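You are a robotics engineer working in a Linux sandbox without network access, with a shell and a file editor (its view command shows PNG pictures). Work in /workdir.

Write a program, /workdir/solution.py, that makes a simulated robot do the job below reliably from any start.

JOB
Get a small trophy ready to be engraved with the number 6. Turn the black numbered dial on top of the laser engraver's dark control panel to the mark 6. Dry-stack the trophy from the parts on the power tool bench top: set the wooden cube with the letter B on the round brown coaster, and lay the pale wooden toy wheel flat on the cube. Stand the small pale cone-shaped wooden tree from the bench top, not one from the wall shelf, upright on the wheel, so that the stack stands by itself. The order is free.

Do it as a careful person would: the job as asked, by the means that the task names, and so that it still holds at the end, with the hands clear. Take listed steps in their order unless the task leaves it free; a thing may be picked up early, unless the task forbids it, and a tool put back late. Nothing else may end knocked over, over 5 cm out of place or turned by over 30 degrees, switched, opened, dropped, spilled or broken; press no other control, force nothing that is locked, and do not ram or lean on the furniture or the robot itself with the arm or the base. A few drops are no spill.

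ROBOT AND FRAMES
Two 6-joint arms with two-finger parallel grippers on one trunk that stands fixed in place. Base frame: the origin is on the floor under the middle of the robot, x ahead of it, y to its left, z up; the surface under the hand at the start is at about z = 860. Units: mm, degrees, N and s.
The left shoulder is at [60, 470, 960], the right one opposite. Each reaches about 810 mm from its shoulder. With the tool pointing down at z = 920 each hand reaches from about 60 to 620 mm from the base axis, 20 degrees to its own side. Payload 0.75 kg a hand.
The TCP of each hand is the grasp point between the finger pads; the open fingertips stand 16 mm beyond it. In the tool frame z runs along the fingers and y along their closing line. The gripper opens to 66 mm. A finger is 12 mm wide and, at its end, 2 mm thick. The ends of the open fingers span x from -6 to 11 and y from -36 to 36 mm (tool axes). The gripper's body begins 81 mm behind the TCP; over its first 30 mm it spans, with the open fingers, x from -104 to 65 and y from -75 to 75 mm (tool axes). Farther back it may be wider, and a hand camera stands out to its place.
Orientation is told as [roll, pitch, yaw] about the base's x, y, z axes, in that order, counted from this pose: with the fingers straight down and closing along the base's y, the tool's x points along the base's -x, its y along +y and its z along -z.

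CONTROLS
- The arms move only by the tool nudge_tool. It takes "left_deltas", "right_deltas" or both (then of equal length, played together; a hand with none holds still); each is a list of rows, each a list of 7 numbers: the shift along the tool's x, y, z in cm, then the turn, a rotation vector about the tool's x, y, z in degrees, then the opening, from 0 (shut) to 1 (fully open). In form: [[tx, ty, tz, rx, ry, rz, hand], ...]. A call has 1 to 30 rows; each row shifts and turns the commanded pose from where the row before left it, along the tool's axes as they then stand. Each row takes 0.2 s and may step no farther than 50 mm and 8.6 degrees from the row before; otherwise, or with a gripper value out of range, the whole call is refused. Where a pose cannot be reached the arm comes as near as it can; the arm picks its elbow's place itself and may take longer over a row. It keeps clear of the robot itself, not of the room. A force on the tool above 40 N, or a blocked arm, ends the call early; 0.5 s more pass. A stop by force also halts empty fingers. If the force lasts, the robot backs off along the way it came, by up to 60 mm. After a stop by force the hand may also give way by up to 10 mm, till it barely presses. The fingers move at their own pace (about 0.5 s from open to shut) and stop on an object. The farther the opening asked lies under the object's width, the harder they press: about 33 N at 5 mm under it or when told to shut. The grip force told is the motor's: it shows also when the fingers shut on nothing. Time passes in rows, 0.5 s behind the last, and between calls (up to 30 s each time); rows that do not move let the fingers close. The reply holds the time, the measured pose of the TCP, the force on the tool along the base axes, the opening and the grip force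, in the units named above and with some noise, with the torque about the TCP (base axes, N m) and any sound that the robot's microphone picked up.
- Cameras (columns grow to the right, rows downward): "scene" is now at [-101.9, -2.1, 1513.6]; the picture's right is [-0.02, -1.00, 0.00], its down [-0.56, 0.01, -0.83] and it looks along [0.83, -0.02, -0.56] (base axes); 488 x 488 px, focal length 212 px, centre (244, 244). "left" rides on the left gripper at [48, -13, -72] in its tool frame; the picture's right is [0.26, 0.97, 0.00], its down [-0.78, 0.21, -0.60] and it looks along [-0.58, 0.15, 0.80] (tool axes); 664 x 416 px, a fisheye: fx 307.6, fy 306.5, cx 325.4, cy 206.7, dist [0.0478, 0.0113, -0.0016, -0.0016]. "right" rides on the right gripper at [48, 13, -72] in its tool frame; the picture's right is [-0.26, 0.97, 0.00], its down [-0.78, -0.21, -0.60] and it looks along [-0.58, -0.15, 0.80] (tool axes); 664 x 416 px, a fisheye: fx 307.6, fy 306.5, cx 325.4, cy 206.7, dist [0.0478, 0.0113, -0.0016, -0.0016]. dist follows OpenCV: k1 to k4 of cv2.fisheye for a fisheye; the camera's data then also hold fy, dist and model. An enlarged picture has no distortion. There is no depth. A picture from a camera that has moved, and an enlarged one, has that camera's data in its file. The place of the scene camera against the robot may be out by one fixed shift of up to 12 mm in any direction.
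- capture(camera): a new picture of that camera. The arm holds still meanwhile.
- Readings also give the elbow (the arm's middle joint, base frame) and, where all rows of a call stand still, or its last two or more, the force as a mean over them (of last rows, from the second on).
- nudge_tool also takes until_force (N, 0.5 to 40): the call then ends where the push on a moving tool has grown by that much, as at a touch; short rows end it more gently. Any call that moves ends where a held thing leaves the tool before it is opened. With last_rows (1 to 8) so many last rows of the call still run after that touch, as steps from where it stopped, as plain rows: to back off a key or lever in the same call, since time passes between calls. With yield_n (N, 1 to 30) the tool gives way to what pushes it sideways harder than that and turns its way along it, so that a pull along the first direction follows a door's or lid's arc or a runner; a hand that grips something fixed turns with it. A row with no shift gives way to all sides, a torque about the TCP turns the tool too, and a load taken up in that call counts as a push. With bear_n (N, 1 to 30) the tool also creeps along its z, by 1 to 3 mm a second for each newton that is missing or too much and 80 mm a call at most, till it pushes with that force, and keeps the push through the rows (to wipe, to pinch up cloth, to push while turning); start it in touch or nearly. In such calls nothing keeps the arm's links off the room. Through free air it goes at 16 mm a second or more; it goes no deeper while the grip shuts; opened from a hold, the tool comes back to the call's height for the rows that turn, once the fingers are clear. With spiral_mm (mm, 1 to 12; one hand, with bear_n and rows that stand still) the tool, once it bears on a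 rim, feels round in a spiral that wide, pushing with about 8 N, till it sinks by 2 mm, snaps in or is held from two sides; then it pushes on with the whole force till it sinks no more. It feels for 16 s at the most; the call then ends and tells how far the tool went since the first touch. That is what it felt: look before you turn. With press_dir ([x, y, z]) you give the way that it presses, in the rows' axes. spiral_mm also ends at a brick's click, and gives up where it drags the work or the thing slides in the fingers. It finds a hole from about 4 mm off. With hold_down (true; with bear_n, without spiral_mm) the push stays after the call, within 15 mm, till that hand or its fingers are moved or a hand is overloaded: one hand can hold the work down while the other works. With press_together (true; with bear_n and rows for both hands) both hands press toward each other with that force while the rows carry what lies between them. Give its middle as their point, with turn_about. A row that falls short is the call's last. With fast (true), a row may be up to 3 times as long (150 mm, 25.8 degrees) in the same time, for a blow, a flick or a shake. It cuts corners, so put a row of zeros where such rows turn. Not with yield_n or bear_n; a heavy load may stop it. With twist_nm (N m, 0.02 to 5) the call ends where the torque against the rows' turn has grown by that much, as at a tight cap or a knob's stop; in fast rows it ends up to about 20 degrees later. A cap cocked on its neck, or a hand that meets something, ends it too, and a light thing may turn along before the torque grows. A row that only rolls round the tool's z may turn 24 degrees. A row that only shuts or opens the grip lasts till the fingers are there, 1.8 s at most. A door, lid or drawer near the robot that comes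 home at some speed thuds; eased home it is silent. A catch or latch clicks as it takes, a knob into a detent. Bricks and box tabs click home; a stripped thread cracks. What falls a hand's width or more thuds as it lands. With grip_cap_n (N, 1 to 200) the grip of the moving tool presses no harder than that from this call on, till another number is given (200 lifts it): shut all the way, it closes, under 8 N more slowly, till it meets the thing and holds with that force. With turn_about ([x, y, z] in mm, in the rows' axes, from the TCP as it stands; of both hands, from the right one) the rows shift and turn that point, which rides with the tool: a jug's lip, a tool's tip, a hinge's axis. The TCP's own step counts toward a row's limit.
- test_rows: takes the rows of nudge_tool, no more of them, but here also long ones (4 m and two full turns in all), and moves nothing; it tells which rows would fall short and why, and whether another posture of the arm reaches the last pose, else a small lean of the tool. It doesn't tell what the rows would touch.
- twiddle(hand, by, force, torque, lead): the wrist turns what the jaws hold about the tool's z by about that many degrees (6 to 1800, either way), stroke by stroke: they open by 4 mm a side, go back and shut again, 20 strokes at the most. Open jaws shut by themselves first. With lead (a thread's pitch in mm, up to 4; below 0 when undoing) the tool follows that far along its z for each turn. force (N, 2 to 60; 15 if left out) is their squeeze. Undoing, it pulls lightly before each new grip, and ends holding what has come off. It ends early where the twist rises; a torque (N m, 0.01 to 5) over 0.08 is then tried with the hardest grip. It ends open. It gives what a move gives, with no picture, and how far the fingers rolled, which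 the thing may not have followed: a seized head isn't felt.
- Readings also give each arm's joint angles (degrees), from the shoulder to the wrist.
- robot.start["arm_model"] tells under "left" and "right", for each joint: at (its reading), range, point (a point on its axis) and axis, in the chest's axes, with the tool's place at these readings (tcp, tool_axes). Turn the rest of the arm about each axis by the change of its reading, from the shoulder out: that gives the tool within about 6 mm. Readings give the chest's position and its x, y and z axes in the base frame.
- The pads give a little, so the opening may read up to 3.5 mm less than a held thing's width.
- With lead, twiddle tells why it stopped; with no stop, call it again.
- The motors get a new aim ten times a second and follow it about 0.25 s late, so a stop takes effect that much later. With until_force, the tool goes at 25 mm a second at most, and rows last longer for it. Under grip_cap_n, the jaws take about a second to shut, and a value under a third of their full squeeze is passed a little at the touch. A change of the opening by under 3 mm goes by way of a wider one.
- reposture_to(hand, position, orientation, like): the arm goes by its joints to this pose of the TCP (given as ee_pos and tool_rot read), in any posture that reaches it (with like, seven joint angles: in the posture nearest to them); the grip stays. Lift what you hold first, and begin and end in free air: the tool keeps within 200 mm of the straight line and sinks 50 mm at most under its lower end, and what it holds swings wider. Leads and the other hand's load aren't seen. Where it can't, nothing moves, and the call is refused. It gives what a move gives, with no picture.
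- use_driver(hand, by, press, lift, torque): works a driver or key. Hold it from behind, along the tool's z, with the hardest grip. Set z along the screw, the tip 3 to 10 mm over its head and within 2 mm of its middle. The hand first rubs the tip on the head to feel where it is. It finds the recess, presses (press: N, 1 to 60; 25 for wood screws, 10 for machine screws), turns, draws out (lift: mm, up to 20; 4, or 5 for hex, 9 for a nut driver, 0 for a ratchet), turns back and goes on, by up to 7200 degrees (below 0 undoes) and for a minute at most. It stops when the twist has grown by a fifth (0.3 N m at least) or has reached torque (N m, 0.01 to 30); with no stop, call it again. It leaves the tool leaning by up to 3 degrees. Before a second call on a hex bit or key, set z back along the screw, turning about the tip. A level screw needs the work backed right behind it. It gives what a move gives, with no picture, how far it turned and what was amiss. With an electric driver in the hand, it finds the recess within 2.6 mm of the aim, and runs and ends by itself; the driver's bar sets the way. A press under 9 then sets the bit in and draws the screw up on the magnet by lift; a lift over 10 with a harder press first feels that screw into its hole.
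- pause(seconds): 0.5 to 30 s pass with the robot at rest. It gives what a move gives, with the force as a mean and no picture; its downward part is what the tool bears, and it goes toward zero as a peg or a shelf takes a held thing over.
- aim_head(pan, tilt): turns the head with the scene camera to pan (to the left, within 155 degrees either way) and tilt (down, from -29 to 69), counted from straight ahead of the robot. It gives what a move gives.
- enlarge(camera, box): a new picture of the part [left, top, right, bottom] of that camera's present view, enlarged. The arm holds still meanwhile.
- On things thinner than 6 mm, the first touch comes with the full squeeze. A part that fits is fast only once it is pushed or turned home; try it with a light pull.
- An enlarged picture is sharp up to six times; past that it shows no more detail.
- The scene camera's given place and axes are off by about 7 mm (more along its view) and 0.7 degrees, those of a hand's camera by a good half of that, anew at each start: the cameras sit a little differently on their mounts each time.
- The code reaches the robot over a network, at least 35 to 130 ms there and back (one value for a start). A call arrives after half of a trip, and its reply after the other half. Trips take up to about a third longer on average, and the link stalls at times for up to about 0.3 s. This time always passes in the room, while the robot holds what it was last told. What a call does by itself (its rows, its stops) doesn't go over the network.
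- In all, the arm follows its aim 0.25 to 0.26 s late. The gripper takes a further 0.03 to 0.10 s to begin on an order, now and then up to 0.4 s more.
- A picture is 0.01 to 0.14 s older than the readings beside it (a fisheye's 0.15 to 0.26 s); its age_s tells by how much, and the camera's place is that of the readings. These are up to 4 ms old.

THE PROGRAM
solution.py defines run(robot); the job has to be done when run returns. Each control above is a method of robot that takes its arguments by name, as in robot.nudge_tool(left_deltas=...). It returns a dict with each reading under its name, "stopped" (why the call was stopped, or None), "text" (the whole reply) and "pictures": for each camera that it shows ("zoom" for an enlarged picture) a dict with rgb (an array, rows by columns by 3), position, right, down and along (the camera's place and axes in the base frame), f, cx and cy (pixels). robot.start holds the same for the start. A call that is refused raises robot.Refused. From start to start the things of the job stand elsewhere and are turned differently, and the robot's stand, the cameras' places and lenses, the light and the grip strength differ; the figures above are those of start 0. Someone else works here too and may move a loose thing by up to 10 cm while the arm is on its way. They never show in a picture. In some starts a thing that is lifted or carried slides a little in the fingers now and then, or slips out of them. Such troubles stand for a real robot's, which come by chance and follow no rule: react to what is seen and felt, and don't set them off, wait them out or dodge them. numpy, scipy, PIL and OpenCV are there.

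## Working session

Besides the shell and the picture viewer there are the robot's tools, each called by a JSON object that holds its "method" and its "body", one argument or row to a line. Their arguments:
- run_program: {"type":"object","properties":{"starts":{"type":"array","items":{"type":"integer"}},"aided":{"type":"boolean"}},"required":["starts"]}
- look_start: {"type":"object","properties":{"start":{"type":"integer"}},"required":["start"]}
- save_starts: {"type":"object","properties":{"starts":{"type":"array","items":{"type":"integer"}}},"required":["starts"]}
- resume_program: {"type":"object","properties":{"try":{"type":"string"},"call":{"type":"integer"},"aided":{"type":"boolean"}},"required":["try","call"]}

Start 0 reads:
clock: 0.0
left_ee_pos: [300.6, 469.9, 1157.7]
left_tool_rot: [0.0, 0.4, 0.2]
left_wrist_force: [0.3, -0.2, 0.2]
left_ft_torque: [-0.03, -0.01, -0.01]
left_grip_width: 66.1
left_grip_force: 0.1
left_joint angles: [0.0, -19.2, 0.0, 90.8, 0.0, 108.9, 0.2]
left_elbow: [16.9, 470.2, 1263.1]
right_ee_pos: [300.5, -470.2, 1158.3]
right_tool_rot: [-0.1, 0.4, -0.2]
right_wrist_force: [0.0, -0.2, -1.0]
right_ft_torque: [-0.01, 0.02, -0.01]
right_grip_width: 66.1
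right_grip_force: 0.2
right_joint angles: [0.0, -19.2, 0.0, 90.7, -0.1, 108.9, 0.2]
right_elbow: [16.9, -470.1, 1262.9]
chest position: [0.0, 0.0, 960.0]
chest axes: [[1.0, 0.0, 0.0], [0.0, 1.0, 0.0], [0.0, 0.0, 1.0]]
head pan, tilt: [-1.1, 34.3]
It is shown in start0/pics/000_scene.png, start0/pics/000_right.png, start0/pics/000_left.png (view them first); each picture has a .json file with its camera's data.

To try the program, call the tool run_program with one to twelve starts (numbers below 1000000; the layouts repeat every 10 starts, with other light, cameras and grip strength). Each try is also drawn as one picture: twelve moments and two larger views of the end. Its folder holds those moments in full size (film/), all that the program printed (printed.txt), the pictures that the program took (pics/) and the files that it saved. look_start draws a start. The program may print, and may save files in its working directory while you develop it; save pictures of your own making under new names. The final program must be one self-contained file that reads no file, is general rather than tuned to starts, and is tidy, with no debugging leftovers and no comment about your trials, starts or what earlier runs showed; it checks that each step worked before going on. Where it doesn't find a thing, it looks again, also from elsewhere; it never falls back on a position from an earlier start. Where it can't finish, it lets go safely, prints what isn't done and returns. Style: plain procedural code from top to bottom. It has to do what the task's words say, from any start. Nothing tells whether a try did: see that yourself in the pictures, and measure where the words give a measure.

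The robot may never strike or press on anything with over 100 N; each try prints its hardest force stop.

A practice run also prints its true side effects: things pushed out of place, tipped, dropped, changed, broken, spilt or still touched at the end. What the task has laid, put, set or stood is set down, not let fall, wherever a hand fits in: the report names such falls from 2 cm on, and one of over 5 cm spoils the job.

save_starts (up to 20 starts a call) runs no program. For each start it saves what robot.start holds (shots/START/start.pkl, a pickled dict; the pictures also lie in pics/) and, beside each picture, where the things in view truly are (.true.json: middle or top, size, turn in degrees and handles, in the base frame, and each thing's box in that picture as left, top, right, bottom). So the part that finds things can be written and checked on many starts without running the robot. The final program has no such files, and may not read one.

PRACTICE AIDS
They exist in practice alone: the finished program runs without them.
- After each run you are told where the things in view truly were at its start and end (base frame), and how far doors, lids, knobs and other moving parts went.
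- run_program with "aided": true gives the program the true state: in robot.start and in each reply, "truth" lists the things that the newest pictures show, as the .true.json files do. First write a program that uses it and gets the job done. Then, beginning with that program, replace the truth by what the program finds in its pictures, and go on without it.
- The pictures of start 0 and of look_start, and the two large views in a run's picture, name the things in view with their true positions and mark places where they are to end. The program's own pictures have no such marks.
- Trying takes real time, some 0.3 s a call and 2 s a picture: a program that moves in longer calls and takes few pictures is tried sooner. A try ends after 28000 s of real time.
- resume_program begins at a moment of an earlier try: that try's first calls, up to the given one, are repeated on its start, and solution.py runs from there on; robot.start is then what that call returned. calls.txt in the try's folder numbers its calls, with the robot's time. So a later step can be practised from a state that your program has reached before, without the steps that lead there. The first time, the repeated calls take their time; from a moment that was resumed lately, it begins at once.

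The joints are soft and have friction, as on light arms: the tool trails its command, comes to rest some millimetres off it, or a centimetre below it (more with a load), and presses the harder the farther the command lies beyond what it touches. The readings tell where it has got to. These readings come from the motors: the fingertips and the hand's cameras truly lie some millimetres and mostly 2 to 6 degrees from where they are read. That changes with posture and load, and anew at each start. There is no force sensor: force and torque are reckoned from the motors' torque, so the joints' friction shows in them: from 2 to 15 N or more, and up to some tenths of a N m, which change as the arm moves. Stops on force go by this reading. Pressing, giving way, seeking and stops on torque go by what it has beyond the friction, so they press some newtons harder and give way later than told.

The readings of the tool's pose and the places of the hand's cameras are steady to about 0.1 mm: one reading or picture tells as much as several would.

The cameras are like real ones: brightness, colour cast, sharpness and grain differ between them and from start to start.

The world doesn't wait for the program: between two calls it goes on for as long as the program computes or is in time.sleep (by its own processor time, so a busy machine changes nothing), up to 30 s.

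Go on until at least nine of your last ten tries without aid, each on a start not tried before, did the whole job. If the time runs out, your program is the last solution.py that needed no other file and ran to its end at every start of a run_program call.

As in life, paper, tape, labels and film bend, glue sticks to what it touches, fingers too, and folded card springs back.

```bash
cd /workdir; ls -laR . | head -50; cat start0/pics/*.json; nproc; free -g; python3 -V; pip list 2>/dev/null
```

```text
.:
total 16
drwxr-xr-x  4 agent agent 4096 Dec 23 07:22 .
drwxr-xr-x 22 root  root  4096 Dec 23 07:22 ..
drwxr-xr-x  2 agent agent 4096 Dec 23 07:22 pics
drwxr-xr-x  3 agent agent 4096 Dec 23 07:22 start0

./pics:
total 8
drwxr-xr-x 2 agent agent 4096 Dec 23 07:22 .
drwxr-xr-x 4 agent agent 4096 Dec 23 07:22 ..

./start0:
total 12
drwxr-xr-x 3 agent agent 4096 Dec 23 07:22 .
drwxr-xr-x 4 agent agent 4096 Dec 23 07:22 ..
drwxr-xr-x 2 agent agent 4096 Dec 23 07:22 pics

./start0/pics:
total 1176
drwxr-xr-x 2 agent agent   4096 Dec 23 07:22 .
drwxr-xr-x 3 agent agent   4096 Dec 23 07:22 ..
-rw-r--r-- 1 agent agent    271 Jan  1  1970 000_left.json
-rw-r--r-- 1 agent agent 400805 Jan  1  1970 000_left.png
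-rw-r--r-- 1 agent agent    273 Jan  1  1970 000_right.json
-rw-r--r-- 1 agent agent 381724 Jan  1  1970 000_right.png
-rw-r--r-- 1 agent agent    197 Jan  1  1970 000_scene.json
-rw-r--r-- 1 agent agent 395885 Jan  1  1970 000_scene.png
{"position": [253.2, 457.8, 1230.2], "right": [-0.2584, 0.966, 0.0016], "down": [0.7794, 0.2075, 0.5911], "along": [0.5707, 0.154, -0.8066], "f": 307.6, "cx": 325.4, "cy": 206.7, "fy": 306.5, "dist": [0.0478, 0.0113, -0.0016, -0.0016], "model": "fisheye", "age_s": 0.208}{"position": [253.0, -458.0, 1232.5], "right": [0.2616, 0.9652, -0.002], "down": [0.7782, -0.2097, 0.592], "along": [0.571, -0.1563, -0.8059], "f": 307.6, "cx": 325.4, "cy": 206.7, "fy": 306.5, "dist": [0.0478, 0.0113, -0.0016, -0.0016], "model": "fisheye", "age_s": 0.195}{"position": [-101.9, -2.1, 1513.6], "right": [-0.0199, -0.9998, 0.0], "down": [-0.5631, 0.0112, -0.8263], "along": [0.8262, -0.0164, -0.5632], "f": 212.4, "cx": 244.0, "cy": 244.0, "age_s": 0.107}2
               total        used        free      shared  buff/cache   available
Mem:               3           0           3           0           0           3
Swap:              0           0           0
Python 3.13.15
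```

View /workdir/start0/pics/000_scene.png

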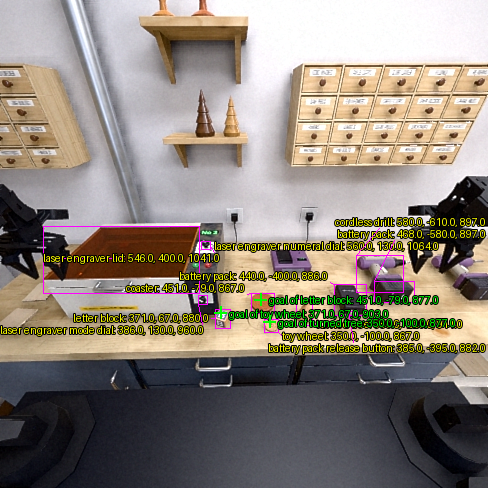

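View /workdir/start0/pics/000_right.png

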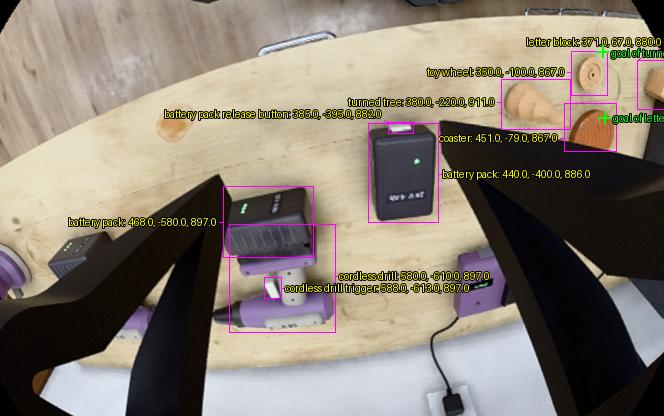

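View /workdir/start0/pics/000_left.png

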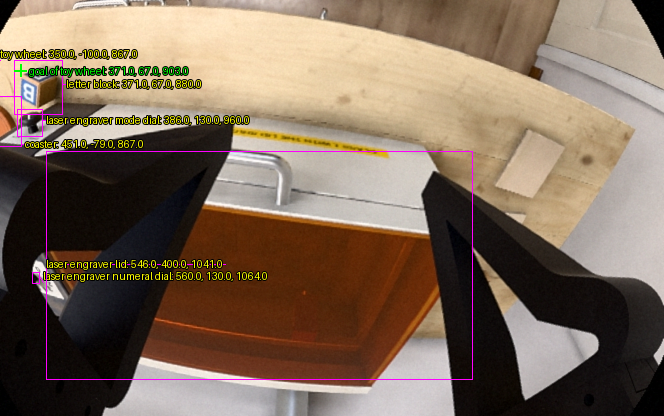

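{"method": "save_starts", "body": {
  "starts": [0,1,2,3,4,5,6,7,8,9,10,11,12,13,14,15,16,17,18,19]
}}

```text
shots/0: start.pkl, pics/000_scene.true.json, pics/000_right.true.json, pics/000_left.true.json
shots/1: start.pkl, pics/000_scene.true.json, pics/000_right.true.json, pics/000_left.true.json
shots/2: start.pkl, pics/000_scene.true.json, pics/000_right.true.json, pics/000_left.true.json
shots/3: start.pkl, pics/000_scene.true.json, pics/000_right.true.json, pics/000_left.true.json
shots/4: start.pkl, pics/000_scene.true.json, pics/000_right.true.json, pics/000_left.true.json
shots/5: start.pkl, pics/000_scene.true.json, pics/000_right.true.json, pics/000_left.true.json
shots/6: start.pkl, pics/000_scene.true.json, pics/000_right.true.json, pics/000_left.true.json
shots/7: start.pkl, pics/000_scene.true.json, pics/000_right.true.json, pics/000_left.true.json
shots/8: start.pkl, pics/000_scene.true.json, pics/000_right.true.json, pics/000_left.true.json
shots/9: start.pkl, pics/000_scene.true.json, pics/000_right.true.json, pics/000_left.true.json
shots/10: start.pkl, pics/000_scene.true.json, pics/000_right.true.json, pics/000_left.true.json
shots/11: start.pkl, pics/000_scene.true.json, pics/000_right.true.json, pics/000_left.true.json
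shots/12: start.pkl, pics/000_scene.true.json, pics/000_right.true.json, pics/000_left.true.json
shots/13: start.pkl, pics/000_scene.true.json, pics/000_right.true.json, pics/000_left.true.json
shots/14: start.pkl, pics/000_scene.true.json, pics/000_right.true.json, pics/000_left.true.json
shots/15: start.pkl, pics/000_scene.true.json, pics/000_right.true.json, pics/000_left.true.json
shots/16: start.pkl, pics/000_scene.true.json, pics/000_right.true.json, pics/000_left.true.json
shots/17: start.pkl, pics/000_scene.true.json, pics/000_right.true.json, pics/000_left.true.json
shots/18: start.pkl, pics/000_scene.true.json, pics/000_right.true.json, pics/000_left.true.json
shots/19: start.pkl, pics/000_scene.true.json, pics/000_right.true.json, pics/000_left.true.json
```

```bash
cd /workdir; ls shots/0 shots/0/pics; cat shots/0/pics/000_scene.true.json; python3 -c "
import pickle
d=pickle.load(open('shots/0/start.pkl','rb'))
for k,v in d.items():
    if k=='pictures':
        for c,p in v.items(): print(c,{a:(b.shape if a=='rgb' else b) for a,b in p.items()})
    else: print(k,repr(v))
import cv2,scipy,numpy,PIL
print(cv2.__version__,scipy.__version__,numpy.__version__,PIL.__version__)
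"
```

```text
shots/0:
pics
start.pkl

shots/0/pics:
000_left.json
000_left.png
000_left.true.json
000_right.json
000_right.png
000_right.true.json
000_scene.json
000_scene.png
000_scene.true.json
{"time_s": 0.0, "things": [{"name": "laser engraver numeral dial", "centre": [560.0, 130.0, 1064.0], "handles": [[560.0, 130.0, 1068.0]], "moves": "turns", "axis": [0.0, 0.0, -1.0], "pivot": [560.0, 130.0, 1050.0], "now": 90.0, "shut_open": [0.0, 270.0], "box": [201, 241, 210, 249]}, {"name": "letter block", "centre": [371.0, 67.0, 880.0], "size": [40.0, 40.0, 40.0], "yaw": -112.0, "tilt": 0, "foot_top_z": [860.0, 900.0], "box": [215, 309, 230, 328]}, {"name": "coaster", "centre": [451.0, -79.0, 867.0], "size": [90.0, 90.0, 14.0], "yaw": -107.0, "tilt": 0, "foot_top_z": [860.0, 874.0], "box": [251, 293, 274, 313]}, {"name": "toy wheel", "centre": [350.0, -100.0, 867.0], "size": [48.0, 48.0, 14.0], "yaw": 90.0, "tilt": 0, "foot_top_z": [860.0, 874.0], "box": [264, 319, 278, 332]}, {"name": "turned tree", "centre": [380.0, -220.0, 911.0], "size": [53.0, 50.0, 102.0], "yaw": 90.0, "tilt": 0, "foot_top_z": [860.0, 962.0], "box": [296, 299, 312, 325]}, {"name": "laser engraver lid", "centre": [546.0, 400.0, 1041.0], "handles": [[366.0, 400.0, 1028.0]], "moves": "turns", "axis": [0.0, 1.0, 0.0], "pivot": [728.0, 400.0, 1050.0], "now": -0.0, "shut_open": [0.0, 92.0], "box": [43, 226, 199, 293]}, {"name": "battery pack release button", "centre": [385.0, -395.0, 882.0], "handles": [[380.0, -395.0, 877.0]], "moves": "turns", "axis": [-0.09, -1.0, 0.0], "pivot": [384.0, -395.0, 892.0], "now": -0.0, "shut_open": [0.0, 12.0], "box": [349, 311, 358, 315]}, {"name": "battery pack", "centre": [440.0, -400.0, 886.0], "size": [74.0, 112.0, 52.0], "yaw": -95.0, "tilt": 0, "foot_top_z": [860.0, 912.0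], "box": [334, 284, 366, 315]}, {"name": "battery pack", "centre": [468.0, -580.0, 897.0], "size": [74.0, 112.0, 52.0], "yaw": -139.0, "tilt": 90, "foot_top_z": [860.0, 934.0], "box": [374, 281, 414, 302]}, {"name": "laser engraver mode dial", "centre": [386.0, 130.0, 960.0], "handles": [[382.0, 130.0, 960.0]], "moves": "turns", "axis": [1.0, 0.0, 0.0], "pivot": [400.0, 130.0, 960.0], "now": -0.0, "shut_open": [0.0, 90.0], "box": [198, 295, 207, 304]}, {"name": "cordless drill", "centre": [580.0, -610.0, 897.0], "size": [74.0, 169.0, 182.0], "yaw": -83.0, "tilt": 90, "foot_top_z": [860.0, 934.0], "handles": [[570.0, -577.0, 897.0]], "box": [356, 255, 403, 292]}, {"name": "cordless drill trigger", "centre": [588.0, -613.0, 897.0], "handles": [[588.0, -621.0, 897.0]], "moves": "slides", "axis": [0.0, 1.0, 0.0], "now": -0.0, "shut_open": [0.0, 8.0]}]}stopped None
text 'clock: 0.0\nleft_ee_pos: [300.6, 469.9, 1157.7]\nleft_tool_rot: [0.0, 0.4, 0.2]\nleft_wrist_force: [0.3, -0.2, 0.2]\nleft_ft_torque: [-0.03, -0.01, -0.01]\nleft_grip_width: 66.1\nleft_grip_force: 0.1\nleft_joint angles: [0.0, -19.2, 0.0, 90.8, 0.0, 108.9, 0.2]\nleft_elbow: [16.9, 470.2, 1263.1]\nright_ee_pos: [300.5, -470.2, 1158.3]\nright_tool_rot: [-0.1, 0.4, -0.2]\nright_wrist_force: [0.0, -0.2, -1.0]\nright_ft_torque: [-0.01, 0.02, -0.01]\nright_grip_width: 66.1\nright_grip_force: 0.2\nright_joint angles: [0.0, -19.2, 0.0, 90.7, -0.1, 108.9, 0.2]\nright_elbow: [16.9, -470.1, 1262.9]\nchest position: [0.0, 0.0, 960.0]\nchest axes: [[1.0, 0.0, 0.0], [0.0, 1.0, 0.0], [0.0, 0.0, 1.0]]\nhead pan, tilt: [-1.1, 34.3]'
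clock 0.0
left_ee_pos [300.6, 469.9, 1157.7]
left_tool_rot [0.0, 0.4, 0.2]
left_wrist_force [0.3, -0.2, 0.2]
left_ft_torque [-0.03, -0.01, -0.01]
left_grip_width 66.1
left_grip_force 0.1
left_joint angles [0.0, -19.2, 0.0, 90.8, 0.0, 108.9, 0.2]
left_elbow [16.9, 470.2, 1263.1]
right_ee_pos [300.5, -470.2, 1158.3]
right_tool_rot [-0.1, 0.4, -0.2]
right_wrist_force [0.0, -0.2, -1.0]
right_ft_torque [-0.01, 0.02, -0.01]
right_grip_width 66.1
right_grip_force 0.2
right_joint angles [0.0, -19.2, 0.0, 90.7, -0.1, 108.9, 0.2]
right_elbow [16.9, -470.1, 1262.9]
chest position [0.0, 0.0, 960.0]
chest axes [[1.0, 0.0, 0.0], [0.0, 1.0, 0.0], [0.0, 0.0, 1.0]]
head pan, tilt [-1.1, 34.3]
scene {'position': array([-101.9,   -2.1, 1513.6]), 'right': array([-0.0199, -0.9998,  0.    ]), 'down': array([-0.5631,  0.0112, -0.8263]), 'along': array([ 0.8262, -0.0164, -0.5632]), 'f': 212.4, 'cx': 244.0, 'cy': 244.0, 'age_s': 0.107, 'rgb': (488, 488, 3)}
right {'position': array([ 253. , -458. , 1232.5]), 'right': array([ 0.2616,  0.9652, -0.002 ]), 'down': array([ 0.7782, -0.2097,  0.592 ]), 'along': array([ 0.571 , -0.1563, -0.8059]), 'f': 307.6, 'cx': 325.4, 'cy': 206.7, 'fy': 306.5, 'dist': array([ 0.0478,  0.0113, -0.0016, -0.0016]), 'model': 'fisheye', 'age_s': 0.195, 'rgb': (416, 664, 3)}
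left {'position': array([ 253.2,  457.8, 1230.2]), 'right': array([-0.2584,  0.966 ,  0.0016]), 'down': array([0.7794, 0.2075, 0.5911]), 'along': array([ 0.5707,  0.154 , -0.8066]), 'f': 307.6, 'cx': 325.4, 'cy': 206.7, 'fy': 306.5, 'dist': array([ 0.0478,  0.0113, -0.0016, -0.0016]), 'model': 'fisheye', 'age_s': 0.208, 'rgb': (416, 664, 3)}
arm_model {'left': {'at': [-0.03, -19.22, 0.0, 90.83, 0.04, 108.87, 0.17], 'range': [[-175.0, 175.0], [-104.0, 70.0], [0.0, 0.0], [2.0, 178.0], [-175.0, 175.0], [-105.0, 126.0], [-175.0, 175.0]], 'point': [[60.0, 470.0, -48.0], [60.0, 470.0, 0.0], [60.0, 470.0, 0.0], [17.5, 470.0, 302.9], [207.3, 470.1, 366.0], [302.2, 470.1, 397.5], [301.3, 470.1, 292.8]], 'axis': [[0.0, 0.0, -1.0], [-0.0005, 1.0, 0.0], [0.0, 0.0, 0.0], [-0.0005, 1.0, 0.0], [-0.9489, -0.0005, -0.3155], [-0.0003, 1.0, -0.0006], [0.0083, 0.0006, 1.0]], 'slides': [False, False, False, False, False, False, False], 'tcp': [300.6, 470.0, 197.8], 'tool_axes': [[-1.0, -0.0041, 0.0075], [-0.0041, 1.0, -0.0006], [-0.0075, -0.0006, -1.0]]}, 'right': {'at': [0.01, -19.22, 0.0, 90.74, -0.08, 108.89, 0.18], 'range': [[-175.0, 175.0], [-104.0, 70.0], [0.0, 0.0], [2.0, 178.0], [-175.0, 175.0], [-105.0, 126.0], [-175.0, 175.0]], 'point': [[60.0, -470.0, -48.1], [60.0, -470.0, 0.0], [60.0, -470.0, 0.0], [17.5, -470.0, 302.9], [207.2, -470.0, 366.3], [302.0, -470.0, 398.0], [301.3, -470.1, 293.2]], 'axis': [[0.0, 0.0, 1.0], [-0.0001, 1.0, 0.0], [0.0, 0.0, 0.0], [-0.0001, 1.0, 0.0], [0.9485, 0.0001, 0.3169], [0.0003, 1.0, -0.0013], [-0.0072, -0.0013, -1.0]], 'slides': [False, False, False, False, False, False, False], 'tcp': [300.7, -470.2, 198.2], 'tool_axes': [[-1.0, 0.0042, 0.0064], [0.0042, 1.0, -0.0014], [-0.0064, -0.0013, -1.0]]}}
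4.12.0 1.16.1 2.3.5 12.3.0
```

```bash
cd /workdir; python3 -c "
import json,pickle
for s in range(20):
    seen={}
    for c in ['scene','left','right']:
        for t in json.load(open(f'shots/{s}/pics/000_{c}.true.json'))['things']:
            seen[t['name']+str(t['centre'])]=t
    d=pickle.load(open(f'shots/{s}/start.pkl','rb'))
    print('---',s,d['head pan, tilt'],d['left_ee_pos'],d['right_ee_pos'],d['pictures']['scene']['position'],d['pictures']['scene']['f'],d['pictures']['left']['f'],d['chest position'])
    if s<10 or s==10:
      for k,t in seen.items():
        if 'button' in k or 'trigger' in k: continue
        print('  ',t['name'],t['centre'],t.get('size',''),t.get('yaw',''),t.get('tilt',''),t.get('now',''),t.get('shut_open',''),t.get('axis',''),t.get('foot_top_z',''))
"
python3 -c "
from PIL import Image
ims=[Image.open(f'/workdir/shots/{s}/pics/000_scene.png') for s in range(10)]
for k in range(2):
    M=Image.new('RGB',(488*3,488*2))
    for i,im in enumerate(ims[k*6:k*6+6]): M.paste(im,((i%3)*488,(i//3)*488))
    M.save(f'/workdir/pics/m{k}.png')
"
```

```text
--- 0 [-1.1, 34.3] [300.6, 469.9, 1157.7] [300.5, -470.2, 1158.3] [-101.9   -2.1 1513.6] 212.4 307.6 [0.0, 0.0, 960.0]
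   laser engraver numeral dial [560.0, 130.0, 1064.0]    90.0 [0.0, 270.0] [0.0, 0.0, -1.0] 
   letter block [371.0, 67.0, 880.0] [40.0, 40.0, 40.0] -112.0 0    [860.0, 900.0]
   coaster [451.0, -79.0, 867.0] [90.0, 90.0, 14.0] -107.0 0    [860.0, 874.0]
   toy wheel [350.0, -100.0, 867.0] [48.0, 48.0, 14.0] 90.0 0    [860.0, 874.0]
   turned tree [380.0, -220.0, 911.0] [53.0, 50.0, 102.0] 90.0 0    [860.0, 962.0]
   laser engraver lid [546.0, 400.0, 1041.0]    -0.0 [0.0, 92.0] [0.0, 1.0, 0.0] 
   battery pack [440.0, -400.0, 886.0] [74.0, 112.0, 52.0] -95.0 0    [860.0, 912.0]
   battery pack [468.0, -580.0, 897.0] [74.0, 112.0, 52.0] -139.0 90    [860.0, 934.0]
   laser engraver mode dial [386.0, 130.0, 960.0]    -0.0 [0.0, 90.0] [1.0, 0.0, 0.0] 
   cordless drill [580.0, -610.0, 897.0] [74.0, 169.0, 182.0] -83.0 90    [860.0, 934.0]
--- 1 [-7.4, 37.0] [300.5, 470.6, 1158.3] [300.1, -470.5, 1158.0] [-104.9  -13.2 1508.6] 198.0 307.6 [-0.0, 0.2, 960.2]
   laser engraver numeral dial [560.0, 180.0, 1064.0]    90.0 [0.0, 270.0] [0.0, 0.0, -1.0] 
   letter block [309.0, 55.0, 880.0] [40.0, 40.0, 40.0] -25.0 0    [860.0, 900.0]
   coaster [458.0, -7.0, 867.0] [90.0, 90.0, 14.0] -18.0 0    [860.0, 874.0]
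   toy wheel [350.0, -50.0, 867.0] [48.0, 48.0, 14.0] 90.0 0    [860.0, 874.0]
   turned tree [380.0, -170.0, 911.0] [53.0, 50.0, 102.0] 90.0 0    [860.0, 962.0]
   laser engraver lid [546.0, 450.0, 1041.0]    -0.0 [0.0, 92.0] [0.0, 1.0, 0.0] 
   battery pack [468.0, -530.0, 897.0] [74.0, 112.0, 52.0] -139.0 90    [860.0, 934.0]
   battery pack [440.0, -350.0, 886.0] [74.0, 112.0, 52.0] -95.0 0    [860.0, 912.0]
   laser engraver mode dial [386.0, 180.0, 960.0]    -0.0 [0.0, 90.0] [1.0, 0.0, 0.0] 
   cordless drill [580.0, -560.0, 897.0] [74.0, 169.0, 182.0] -83.0 90    [860.0, 934.0]
--- 2 [8.2, 33.6] [300.1, 470.5, 1158.4] [300.7, -470.4, 1158.6] [-102.4   15.1 1514.9] 235.2 307.6 [0.1, 0.0, 960.0]
   laser engraver numeral dial [660.0, 230.0, 1064.0]    90.0 [0.0, 270.0] [0.0, 0.0, -1.0] 
   letter block [546.0, 132.0, 880.0] [40.0, 40.0, 40.0] -118.0 0    [860.0, 900.0]
   coaster [627.0, -125.0, 867.0] [90.0, 90.0, 14.0] -100.0 0    [860.0, 874.0]
   toy wheel [450.0, 0.0, 867.0] [48.0, 48.0, 14.0] 90.0 0    [860.0, 874.0]
   turned tree [480.0, -120.0, 911.0] [53.0, 50.0, 102.0] 90.0 0    [860.0, 962.0]
   laser engraver mode dial [486.0, 230.0, 960.0]    -0.0 [0.0, 90.0] [1.0, 0.0, 0.0] 
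   laser engraver lid [646.0, 500.0, 1041.0]    -0.0 [0.0, 92.0] [0.0, 1.0, 0.0] 
   battery pack [568.0, -480.0, 897.0] [74.0, 112.0, 52.0] -139.0 90    [860.0, 934.0]
   battery pack [540.0, -300.0, 886.0] [74.0, 112.0, 52.0] -95.0 0    [860.0, 912.0]
--- 3 [3.3, 37.1] [300.2, 470.6, 1158.1] [300.5, -469.4, 1158.2] [-104.2    5.9 1508.5] 200.5 307.6 [0.0, 0.0, 960.1]
   laser engraver numeral dial [560.0, 130.0, 1064.0]    90.0 [0.0, 270.0] [0.0, 0.0, -1.0] 
   letter block [351.0, 130.0, 880.0] [40.0, 40.0, 40.0] 132.0 0    [860.0, 900.0]
   coaster [526.0, -150.0, 867.0] [90.0, 90.0, 14.0] 45.0 0    [860.0, 874.0]
   toy wheel [350.0, -100.0, 867.0] [48.0, 48.0, 14.0] 90.0 0    [860.0, 874.0]
   turned tree [380.0, -220.0, 911.0] [53.0, 50.0, 102.0] 90.0 0    [860.0, 962.0]
   laser engraver lid [546.0, 400.0, 1041.0]    -0.0 [0.0, 92.0] [0.0, 1.0, 0.0] 
   battery pack [440.0, -400.0, 886.0] [74.0, 112.0, 52.0] -95.0 0    [860.0, 912.0]
   battery pack [468.0, -580.0, 897.0] [74.0, 112.0, 52.0] -139.0 90    [860.0, 934.0]
   laser engraver mode dial [386.0, 130.0, 960.0]    -0.0 [0.0, 90.0] [1.0, 0.0, 0.0] 
   cordless drill [580.0, -610.0, 897.0] [74.0, 169.0, 182.0] -83.0 90    [860.0, 934.0]
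--- 4 [17.5, 39.9] [300.2, 469.6, 1158.3] [300.4, -470.1, 1158.2] [-111.1   30.3 1503.5] 234.9 307.6 [-0.0, -0.0, 959.7]
   laser engraver numeral dial [560.0, 330.0, 1064.0]    90.0 [0.0, 270.0] [0.0, 0.0, -1.0] 
   letter block [338.0, 176.0, 880.0] [40.0, 40.0, 40.0] 130.0 0    [860.0, 900.0]
   coaster [630.0, 153.0, 867.0] [90.0, 90.0, 14.0] -180.0 0    [860.0, 874.0]
   toy wheel [350.0, 100.0, 867.0] [48.0, 48.0, 14.0] 90.0 0    [860.0, 874.0]
   turned tree [380.0, -20.0, 911.0] [53.0, 50.0, 102.0] 90.0 0    [860.0, 962.0]
   laser engraver mode dial [386.0, 330.0, 960.0]    -0.0 [0.0, 90.0] [1.0, 0.0, 0.0] 
   laser engraver lid [546.0, 600.0, 1041.0]    -0.0 [0.0, 92.0] [0.0, 1.0, 0.0] 
   battery pack [468.0, -380.0, 897.0] [74.0, 112.0, 52.0] -139.0 90    [860.0, 934.0]
   cordless drill [580.0, -410.0, 897.0] [74.0, 169.0, 182.0] -83.0 90    [860.0, 934.0]
   battery pack [440.0, -200.0, 886.0] [74.0, 112.0, 52.0] -95.0 0    [860.0, 912.0]
   cordless drill chuck [640.0, -518.0, 897.0]    0.0 [0.0, 360.0] [0.0, -1.0, 0.0] 
--- 5 [7.7, 46.6] [300.7, 470.7, 1157.7] [300.3, -469.9, 1158.7] [-114.    12.5 1492. ] 198.6 307.6 [0.0, -0.1, 960.0]
   laser engraver numeral dial [610.0, 180.0, 1064.0]    90.0 [0.0, 270.0] [0.0, 0.0, -1.0] 
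   letter block [373.0, 42.0, 880.0] [40.0, 40.0, 40.0] -67.0 0    [860.0, 900.0]
   coaster [587.0, -51.0, 867.0] [90.0, 90.0, 14.0] 155.0 0    [860.0, 874.0]
   toy wheel [400.0, -50.0, 867.0] [48.0, 48.0, 14.0] 90.0 0    [860.0, 874.0]
   turned tree [430.0, -170.0, 911.0] [53.0, 50.0, 102.0] 90.0 0    [860.0, 962.0]
   laser engraver lid [596.0, 450.0, 1041.0]    -0.0 [0.0, 92.0] [0.0, 1.0, 0.0] 
   battery pack [518.0, -530.0, 897.0] [74.0, 112.0, 52.0] -139.0 90    [860.0, 934.0]
   battery pack [490.0, -350.0, 886.0] [74.0, 112.0, 52.0] -95.0 0    [860.0, 912.0]
   laser engraver mode dial [436.0, 180.0, 960.0]    -0.0 [0.0, 90.0] [1.0, 0.0, 0.0] 
   cordless drill [630.0, -560.0, 897.0] [74.0, 169.0, 182.0] -83.0 90    [860.0, 934.0]
--- 6 [0.4, 34.0] [300.0, 470.2, 1158.3] [300.7, -469.8, 1158.0] [-1.018e+02  6.000e-01  1.514e+03] 201.4 307.6 [0.0, 0.0, 960.0]
   laser engraver numeral dial [610.0, 180.0, 1064.0]    90.0 [0.0, 270.0] [0.0, 0.0, -1.0] 
   letter block [336.0, 74.0, 880.0] [40.0, 40.0, 40.0] -90.0 0    [860.0, 900.0]
   coaster [524.0, 6.0, 867.0] [90.0, 90.0, 14.0] 80.0 0    [860.0, 874.0]
   toy wheel [400.0, -50.0, 867.0] [48.0, 48.0, 14.0] 90.0 0    [860.0, 874.0]
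   turned tree [430.0, -170.0, 911.0] [53.0, 50.0, 102.0] 90.0 0    [860.0, 962.0]
   laser engraver lid [596.0, 450.0, 1041.0]    -0.0 [0.0, 92.0] [0.0, 1.0, 0.0] 
   battery pack [518.0, -530.0, 897.0] [74.0, 112.0, 52.0] -139.0 90    [860.0, 934.0]
   battery pack [490.0, -350.0, 886.0] [74.0, 112.0, 52.0] -95.0 0    [860.0, 912.0]
   laser engraver mode dial [436.0, 180.0, 960.0]    -0.0 [0.0, 90.0] [1.0, 0.0, 0.0] 
   cordless drill [630.0, -560.0, 897.0] [74.0, 169.0, 182.0] -83.0 90    [860.0, 934.0]
--- 7 [-0.1, 41.5] [300.3, 470.6, 1158.0] [300.3, -470.5, 1158.1] [-1.0790e+02 -1.0000e-01  1.5007e+03] 209.9 307.6 [0.1, 0.0, 959.9]
   laser engraver numeral dial [560.0, 230.0, 1064.0]    90.0 [0.0, 270.0] [0.0, 0.0, -1.0] 
   letter block [326.0, 206.0, 880.0] [40.0, 40.0, 40.0] -58.0 0    [860.0, 900.0]
   coaster [490.0, 63.0, 867.0] [90.0, 90.0, 14.0] -90.0 0    [860.0, 874.0]
   toy wheel [350.0, 0.0, 867.0] [48.0, 48.0, 14.0] 90.0 0    [860.0, 874.0]
   turned tree [380.0, -120.0, 911.0] [53.0, 50.0, 102.0] 90.0 0    [860.0, 962.0]
   laser engraver lid [546.0, 500.0, 1041.0]    -0.0 [0.0, 92.0] [0.0, 1.0, 0.0] 
   battery pack [468.0, -480.0, 897.0] [74.0, 112.0, 52.0] -139.0 90    [860.0, 934.0]
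   laser engraver mode dial [386.0, 230.0, 960.0]    -0.0 [0.0, 90.0] [1.0, 0.0, 0.0] 
   battery pack [440.0, -300.0, 886.0] [74.0, 112.0, 52.0] -95.0 0    [860.0, 912.0]
   cordless drill [580.0, -510.0, 897.0] [74.0, 169.0, 182.0] -83.0 90    [860.0, 934.0]
--- 8 [10.7, 45.3] [300.2, 470.6, 1158.1] [300.4, -470.1, 1158.4] [-113.4   17.8 1494.3] 190.9 307.6 [-0.0, 0.1, 960.0]
   laser engraver numeral dial [560.0, 230.0, 1064.0]    90.0 [0.0, 270.0] [0.0, 0.0, -1.0] 
   letter block [380.0, 91.0, 880.0] [40.0, 40.0, 40.0] 129.0 0    [860.0, 900.0]
   coaster [511.0, 39.0, 867.0] [90.0, 90.0, 14.0] -142.0 0    [860.0, 874.0]
   toy wheel [350.0, 0.0, 867.0] [48.0, 48.0, 14.0] 90.0 0    [860.0, 874.0]
   turned tree [380.0, -120.0, 911.0] [53.0, 50.0, 102.0] 90.0 0    [860.0, 962.0]
   laser engraver lid [546.0, 500.0, 1041.0]    -0.0 [0.0, 92.0] [0.0, 1.0, 0.0] 
   battery pack [468.0, -480.0, 897.0] [74.0, 112.0, 52.0] -139.0 90    [860.0, 934.0]
   laser engraver mode dial [386.0, 230.0, 960.0]    -0.0 [0.0, 90.0] [1.0, 0.0, 0.0] 
   battery pack [440.0, -300.0, 886.0] [74.0, 112.0, 52.0] -95.0 0    [860.0, 912.0]
   cordless drill [580.0, -510.0, 897.0] [74.0, 169.0, 182.0] -83.0 90    [860.0, 934.0]
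--- 9 [5.5, 43.2] [300.6, 470.5, 1157.6] [300.6, -469.5, 1158.0] [-110.     9.4 1497.8] 208.0 307.6 [0.0, -0.1, 960.1]
   laser engraver numeral dial [560.0, 230.0, 1064.0]    90.0 [0.0, 270.0] [0.0, 0.0, -1.0] 
   letter block [316.0, 92.0, 880.0] [40.0, 40.0, 40.0] 83.0 0    [860.0, 900.0]
   coaster [493.0, 28.0, 867.0] [90.0, 90.0, 14.0] -73.0 0    [860.0, 874.0]
   toy wheel [350.0, 0.0, 867.0] [48.0, 48.0, 14.0] 90.0 0    [860.0, 874.0]
   turned tree [380.0, -120.0, 911.0] [53.0, 50.0, 102.0] 90.0 0    [860.0, 962.0]
   laser engraver lid [546.0, 500.0, 1041.0]    -0.0 [0.0, 92.0] [0.0, 1.0, 0.0] 
   battery pack [468.0, -480.0, 897.0] [74.0, 112.0, 52.0] -139.0 90    [860.0, 934.0]
   laser engraver mode dial [386.0, 230.0, 960.0]    -0.0 [0.0, 90.0] [1.0, 0.0, 0.0] 
   battery pack [440.0, -300.0, 886.0] [74.0, 112.0, 52.0] -95.0 0    [860.0, 912.0]
   cordless drill [580.0, -510.0, 897.0] [74.0, 169.0, 182.0] -83.0 90    [860.0, 934.0]
--- 10 [2.5, 38.1] [300.6, 470.0, 1157.8] [300.7, -470.1, 1158.2] [-105.     4.5 1506.8] 218.1 307.6 [0.2, 0.1, 959.7]
   laser engraver numeral dial [560.0, 130.0, 1064.0]    90.0 [0.0, 270.0] [0.0, 0.0, -1.0] 
   letter block [371.0, 67.0, 880.0] [40.0, 40.0, 40.0] -112.0 0    [860.0, 900.0]
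   coaster [451.0, -79.0, 867.0] [90.0, 90.0, 14.0] -107.0 0    [860.0, 874.0]
   toy wheel [350.0, -100.0, 867.0] [48.0, 48.0, 14.0] 90.0 0    [860.0, 874.0]
   turned tree [380.0, -220.0, 911.0] [53.0, 50.0, 102.0] 90.0 0    [860.0, 962.0]
   laser engraver lid [546.0, 400.0, 1041.0]    -0.0 [0.0, 92.0] [0.0, 1.0, 0.0] 
   battery pack [440.0, -400.0, 886.0] [74.0, 112.0, 52.0] -95.0 0    [860.0, 912.0]
   battery pack [468.0, -580.0, 897.0] [74.0, 112.0, 52.0] -139.0 90    [860.0, 934.0]
   laser engraver mode dial [386.0, 130.0, 960.0]    -0.0 [0.0, 90.0] [1.0, 0.0, 0.0] 
   cordless drill [580.0, -610.0, 897.0] [74.0, 169.0, 182.0] -83.0 90    [860.0, 934.0]
--- 11 [1.8, 41.3] [300.6, 470.7, 1158.3] [300.2, -470.7, 1158.1] [-107.8    3.1 1501. ] 247.9 307.6 [-0.1, -0.1, 960.0]
--- 12 [12.3, 45.4] [300.0, 470.4, 1158.4] [300.6, -470.4, 1158.5] [-114.1   20.2 1494.1] 184.9 307.6 [-0.0, -0.2, 959.7]
--- 13 [0.9, 46.9] [300.4, 470.5, 1158.1] [300.4, -469.6, 1158.2] [-113.4    1.5 1491.7] 235.9 307.6 [-0.1, 0.1, 960.2]
--- 14 [21.5, 46.3] [300.4, 469.6, 1158.3] [300.6, -470.1, 1158.1] [-119.4   34.5 1492.5] 216.3 307.6 [-0.2, -0.1, 959.9]
--- 15 [1.8, 38.5] [300.7, 470.8, 1157.8] [300.6, -469.8, 1158.7] [-105.3    3.2 1506.1] 204.9 307.6 [-0.0, 0.0, 959.9]
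--- 16 [-6.1, 38.9] [300.3, 470.2, 1158.1] [300.6, -469.7, 1158.1] [-106.1  -10.7 1505.2] 182.6 307.6 [0.2, 0.1, 960.0]
--- 17 [2.9, 46.0] [300.2, 470.3, 1158.2] [300.2, -470.5, 1158.4] [-112.6    4.9 1493.1] 248.0 307.6 [-0.0, -0.1, 960.0]
--- 18 [6.9, 45.2] [300.3, 470.6, 1158.0] [300.7, -470.2, 1158.4] [-112.3   11.4 1494.4] 245.2 307.6 [-0.1, -0.2, 960.0]
--- 19 [3.4, 38.7] [300.8, 470.4, 1157.6] [300.8, -469.7, 1158.0] [-105.5    6.1 1505.6] 231.0 307.6 [-0.0, -0.0, 960.1]
```

View /workdir/pics/m0.png

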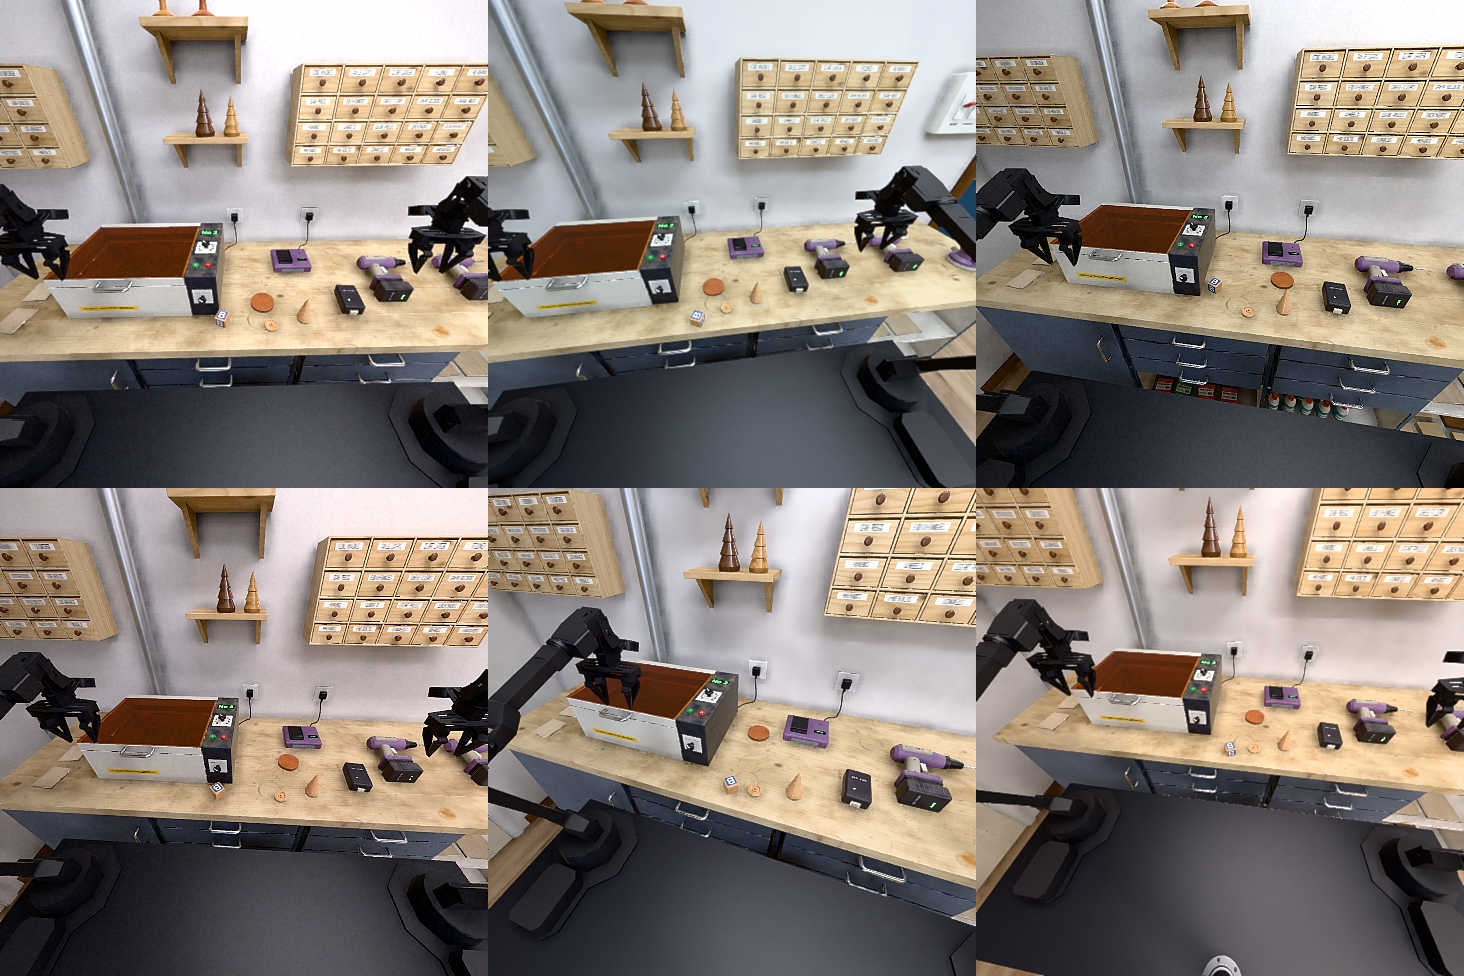

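View /workdir/pics/m1.png

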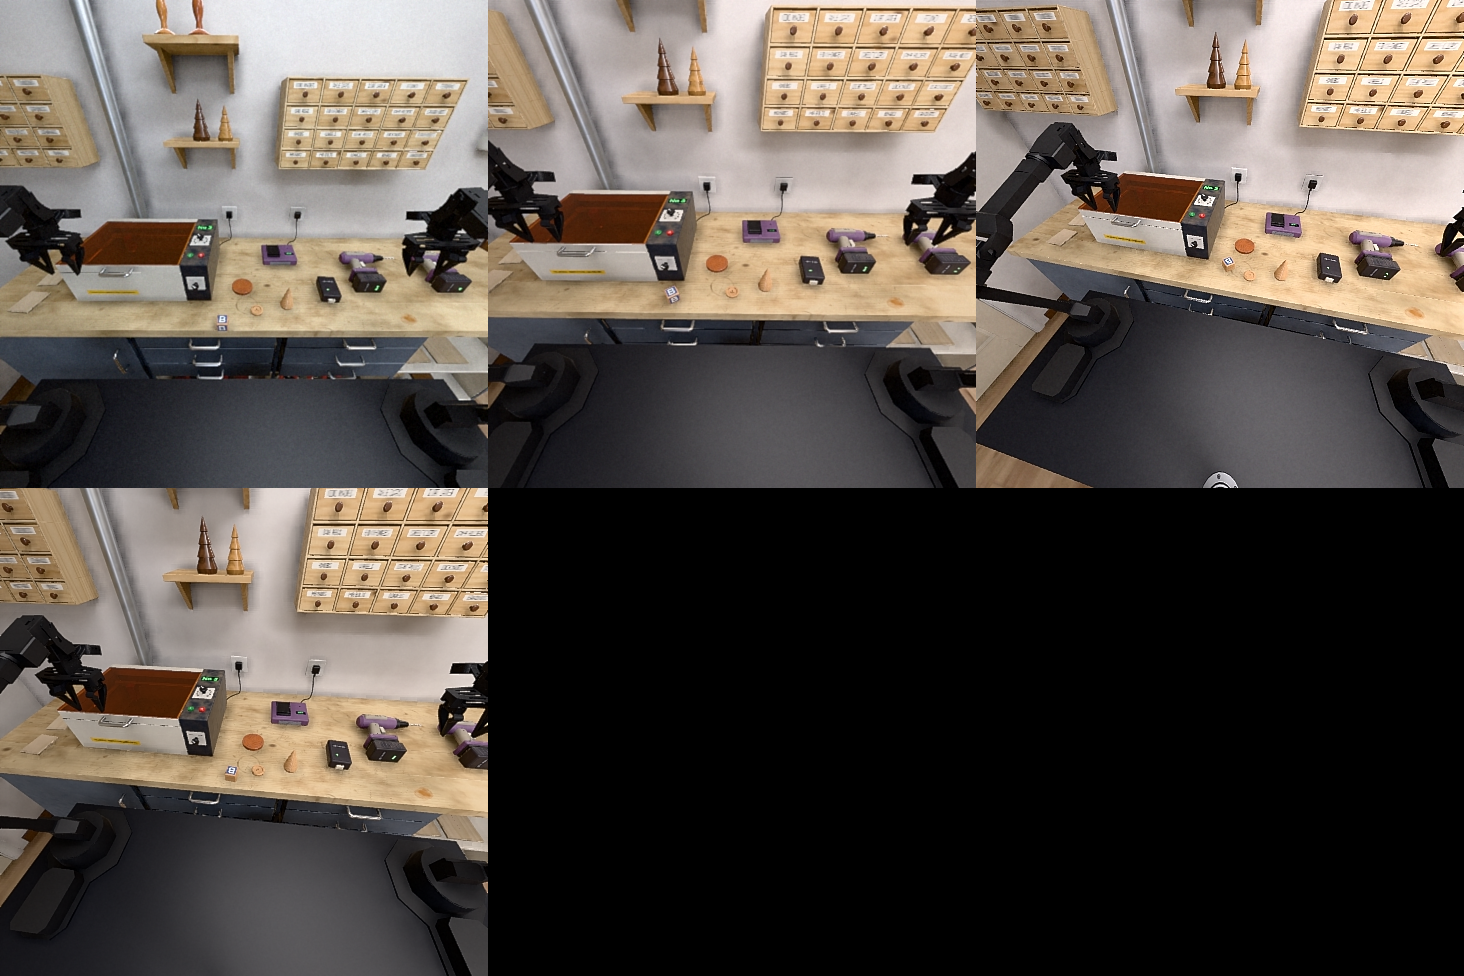

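```bash
cd /workdir; cat > solution.py <<'EOF'
import numpy as np, pickle
def proj(p,X):
    d=np.asarray(X,float)-p['position']
    return np.array([p['cx']+p['f']*d@p['right']/(d@p['along']),p['cy']+p['f']*d@p['down']/(d@p['along'])])
def run(robot):
    tr={t['name']:t for t in robot.start['truth']} if isinstance(robot.start['truth'],list) else None
    print(robot.start['truth'])
    p=robot.start['pictures']['scene']
    for n,h in [('laser engraver numeral dial',20),('letter block',20),('toy wheel',20),('turned tree',20),('coaster',20),('toy wheel',60)]:
        u=proj(p,tr[n]['centre'])
        r=robot.enlarge(camera='scene',box=[int(u[0]-h),int(u[1]-h),int(u[0]+h),int(u[1]+h)])
        print(r['text']); z=r['pictures']['zoom']; print({k:(v.shape if k=='rgb' else v) for k,v in z.items()}, r['pictures'].keys())
    r=robot.aim_head(pan=0,tilt=48); print(r['text'],r['pictures'].keys())
    r=robot.test_rows(left_deltas=[[-20,-30,10,0,0,0,1]]); print(r)
    r=robot.nudge_tool(right_deltas=[[0,3,0,0,0,0,1]]*8); print(r['text'],r['pictures'].keys(),r.keys())
    r=robot.capture(camera='right'); print(r['text'],r['pictures'].keys())
    r=robot.enlarge(camera='right',box=[200,50,450,300]); print(r['text']);z=r['pictures']['zoom']; print({k:(v.shape if k=='rgb' else v) for k,v in z.items()})
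EOF
```

```text
(no output)
```

{"method": "run_program", "body": {
  "starts": [0],
  "aided": true
}}

```text
start 0: the program ran to its end; ended at 4 s after 11 calls; force stops 0; side effects: none; picture: runs/002_start0/film.png
truly, at the start (base frame, mm): laser engraver numeral dial middle [560.0, 130.0, 1064.0], turned to 90.0 degrees (shut 0.0, open 270.0); letter block middle [371.0, 67.0, 880.0], turned -112.0 degrees; coaster middle [451.0, -79.0, 867.0], turned -107.0 degrees; toy wheel middle [350.0, -100.0, 867.0], turned 90.0 degrees; turned tree middle [380.0, -220.0, 911.0], turned 90.0 degrees; laser engraver lid middle [546.0, 400.0, 1041.0], turned to -0.0 degrees (shut 0.0, open 92.0); battery pack release button middle [385.0, -395.0, 882.0], turned to -0.0 degrees (shut 0.0, open 12.0); battery pack middle [440.0, -400.0, 886.0], turned -95.0 degrees; battery pack middle [468.0, -580.0, 897.0], turned -139.0 degrees; laser engraver mode dial middle [386.0, 130.0, 960.0], turned to -0.0 degrees (shut 0.0, open 90.0); cordless drill middle [580.0, -610.0, 897.0], turned -83.0 degrees; cordless drill trigger middle [588.0, -613.0, 897.0], slid to -0.0 (shut 0.0, open 8.0)
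truly, at the end (base frame, mm): laser engraver numeral dial middle [560.0, 130.0, 1064.0], turned to 90.0 degrees (shut 0.0, open 270.0); letter block middle [371.0, 67.0, 880.0], turned -112.0 degrees; coaster middle [451.0, -79.0, 867.0], turned -107.0 degrees; toy wheel middle [350.0, -100.0, 867.0], turned 90.0 degrees; turned tree middle [380.0, -220.0, 911.0], turned 90.0 degrees; laser engraver lid middle [546.0, 400.0, 1041.0], turned to -0.0 degrees (shut 0.0, open 92.0); battery pack release button middle [385.0, -395.0, 882.0], turned to -0.0 degrees (shut 0.0, open 12.0); battery pack middle [440.0, -400.0, 886.0], turned -95.0 degrees; laser engraver mode dial middle [386.0, 130.0, 960.0], turned to -0.0 degrees (shut 0.0, open 90.0)
truly, parts that move: laser engraver numeral dial turns from 0 (shut) to 270 (open) degrees: 90 at the start, 90 to 90 on the way, 90 at the end; laser engraver lid turns from 0 (shut) to 92 (open) degrees: -0 at the start, -0 to -0 on the way, -0 at the end; battery pack release button turns from 0 (shut) to 12 (open) degrees: -0 at the start, -0 to -0 on the way, -0 at the end; laser engraver mode dial turns from 0 (shut) to 90 (open) degrees: -0 at the start, -0 to -0 on the way, -0 at the end; cordless drill trigger slides from 0 (shut) to 8 (open) mm: -0 at the start, -0 to -0 on the way, -0 at the end; laser engraver start button slides from 0 (shut) to 4 (open) mm: -0 at the start, -0 to -0 on the way, -0 at the end; laser engraver stop button slides from 0 (shut) to 4 (open) mm: -0 at the start, -0 to -0 on the way, -0 at the end
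ack', 'centre': [468.0, -580.0, 897.0], 'size': [74.0, 112.0, 52.0], 'yaw': -139.0, 'tilt': 90, 'foot_top_z': [860.0, 934.0]}, {'name': 'laser engraver mode dial', 'centre': [386.0, 130.0, 960.0], 'handles': [[382.0, 130.0, 960.0]], 'moves': 'turns', 'axis': [1.0, 0.0, 0.0], 'pivot': [400.0, 130.0, 960.0], 'now': -0.0, 'shut_open': [0.0, 90.0]}, {'name': 'laser engraver stop button', 'centre': [450.0, 110.0, 1054.0], 'handles': [[450.0, 110.0, 1057.0]], 'moves': 'slides', 'axis': [0.0, 0.0, -1.0], 'now': -0.0, 'shut_open': [0.0, 4.0]}, {'name': 'cordless drill', 'centre': [580.0, -610.0, 897.0], 'size': [74.0, 169.0, 182.0], 'yaw': -83.0, 'tilt': 90, 'foot_top_z': [860.0, 934.0], 'handles': [[570.0, -577.0, 897.0]]}, {'name': 'cordless drill trigger', 'centre': [588.0, -613.0, 897.0], 'handles': [[588.0, -621.0, 897.0]], 'moves': 'slides', 'axis': [0.0, 1.0, 0.0], 'now': -0.0, 'shut_open': [0.0, 8.0]}], 'pictures': {}}
clock: 3.9
left_ee_pos: [300.5, 469.9, 1157.7]
left_tool_rot: [0.0, 0.5, 0.2]
left_wrist_force: [-0.9, 1.1, -1.1]
left_ft_torque: [0.01, -0.19, 0.02]
left_grip_width: 66.1
left_grip_force: 0.0
left_joint angles: [0.0, -19.2, 0.0, 90.8, 0.0, 108.9, 0.2]
left_elbow: [18.0, 470.0, 1263.0]
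right_ee_pos: [300.5, -232.5, 1156.8]
right_tool_rot: [-0.5, 0.4, -0.2]
right_wrist_force: [-9.8, -9.8, -13.3]
right_ft_torque: [0.29, -0.26, 0.1]
right_grip_width: 66.1
right_grip_force: 0.0
right_joint angles: [44.7, -0.6, 0.0, 72.0, -0.1, 109.3, 44.9]
right_elbow: [99.9, -429.9, 1261.2]
right joints allow a turn about the tool's z of: [130.0, -220.0]
chest position: [0.0, 0.0, 960.0]
chest axes: [[1.0, 0.0, 0.0], [0.0, 1.0, 0.0], [0.0, 0.0, 1.0]]
head pan, tilt: [0.0, 48.0] dict_keys([]) dict_keys(['stopped', 'text', 'clock', 'left_ee_pos', 'left_tool_rot', 'left_wrist_force', 'left_ft_torque', 'left_grip_width', 'left_grip_force', 'left_joint angles', 'left_elbow', 'right_ee_pos', 'right_tool_rot', 'right_wrist_force', 'right_ft_torque', 'right_grip_width', 'right_grip_force', 'right_joint angles', 'right_elbow', "right joints allow a turn about the tool's z of", 'chest position', 'chest axes', 'head pan, tilt', 'truth', 'pictures'])
taken dict_keys(['right'])
2.33 times; it has an f, cx and cy of its own
{'position': array([ 252.8, -218.9, 1231.1]), 'right': array([ 0.261 ,  0.9653, -0.0097]), 'down': array([ 0.7783, -0.2044,  0.5937]), 'along': array([ 0.571 , -0.1626, -0.8047]), 'f': 717.6, 'cx': 333.0, 'cy': 422.7, 'age_s': 0.19, 'rgb': (664, 664, 3)}
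```

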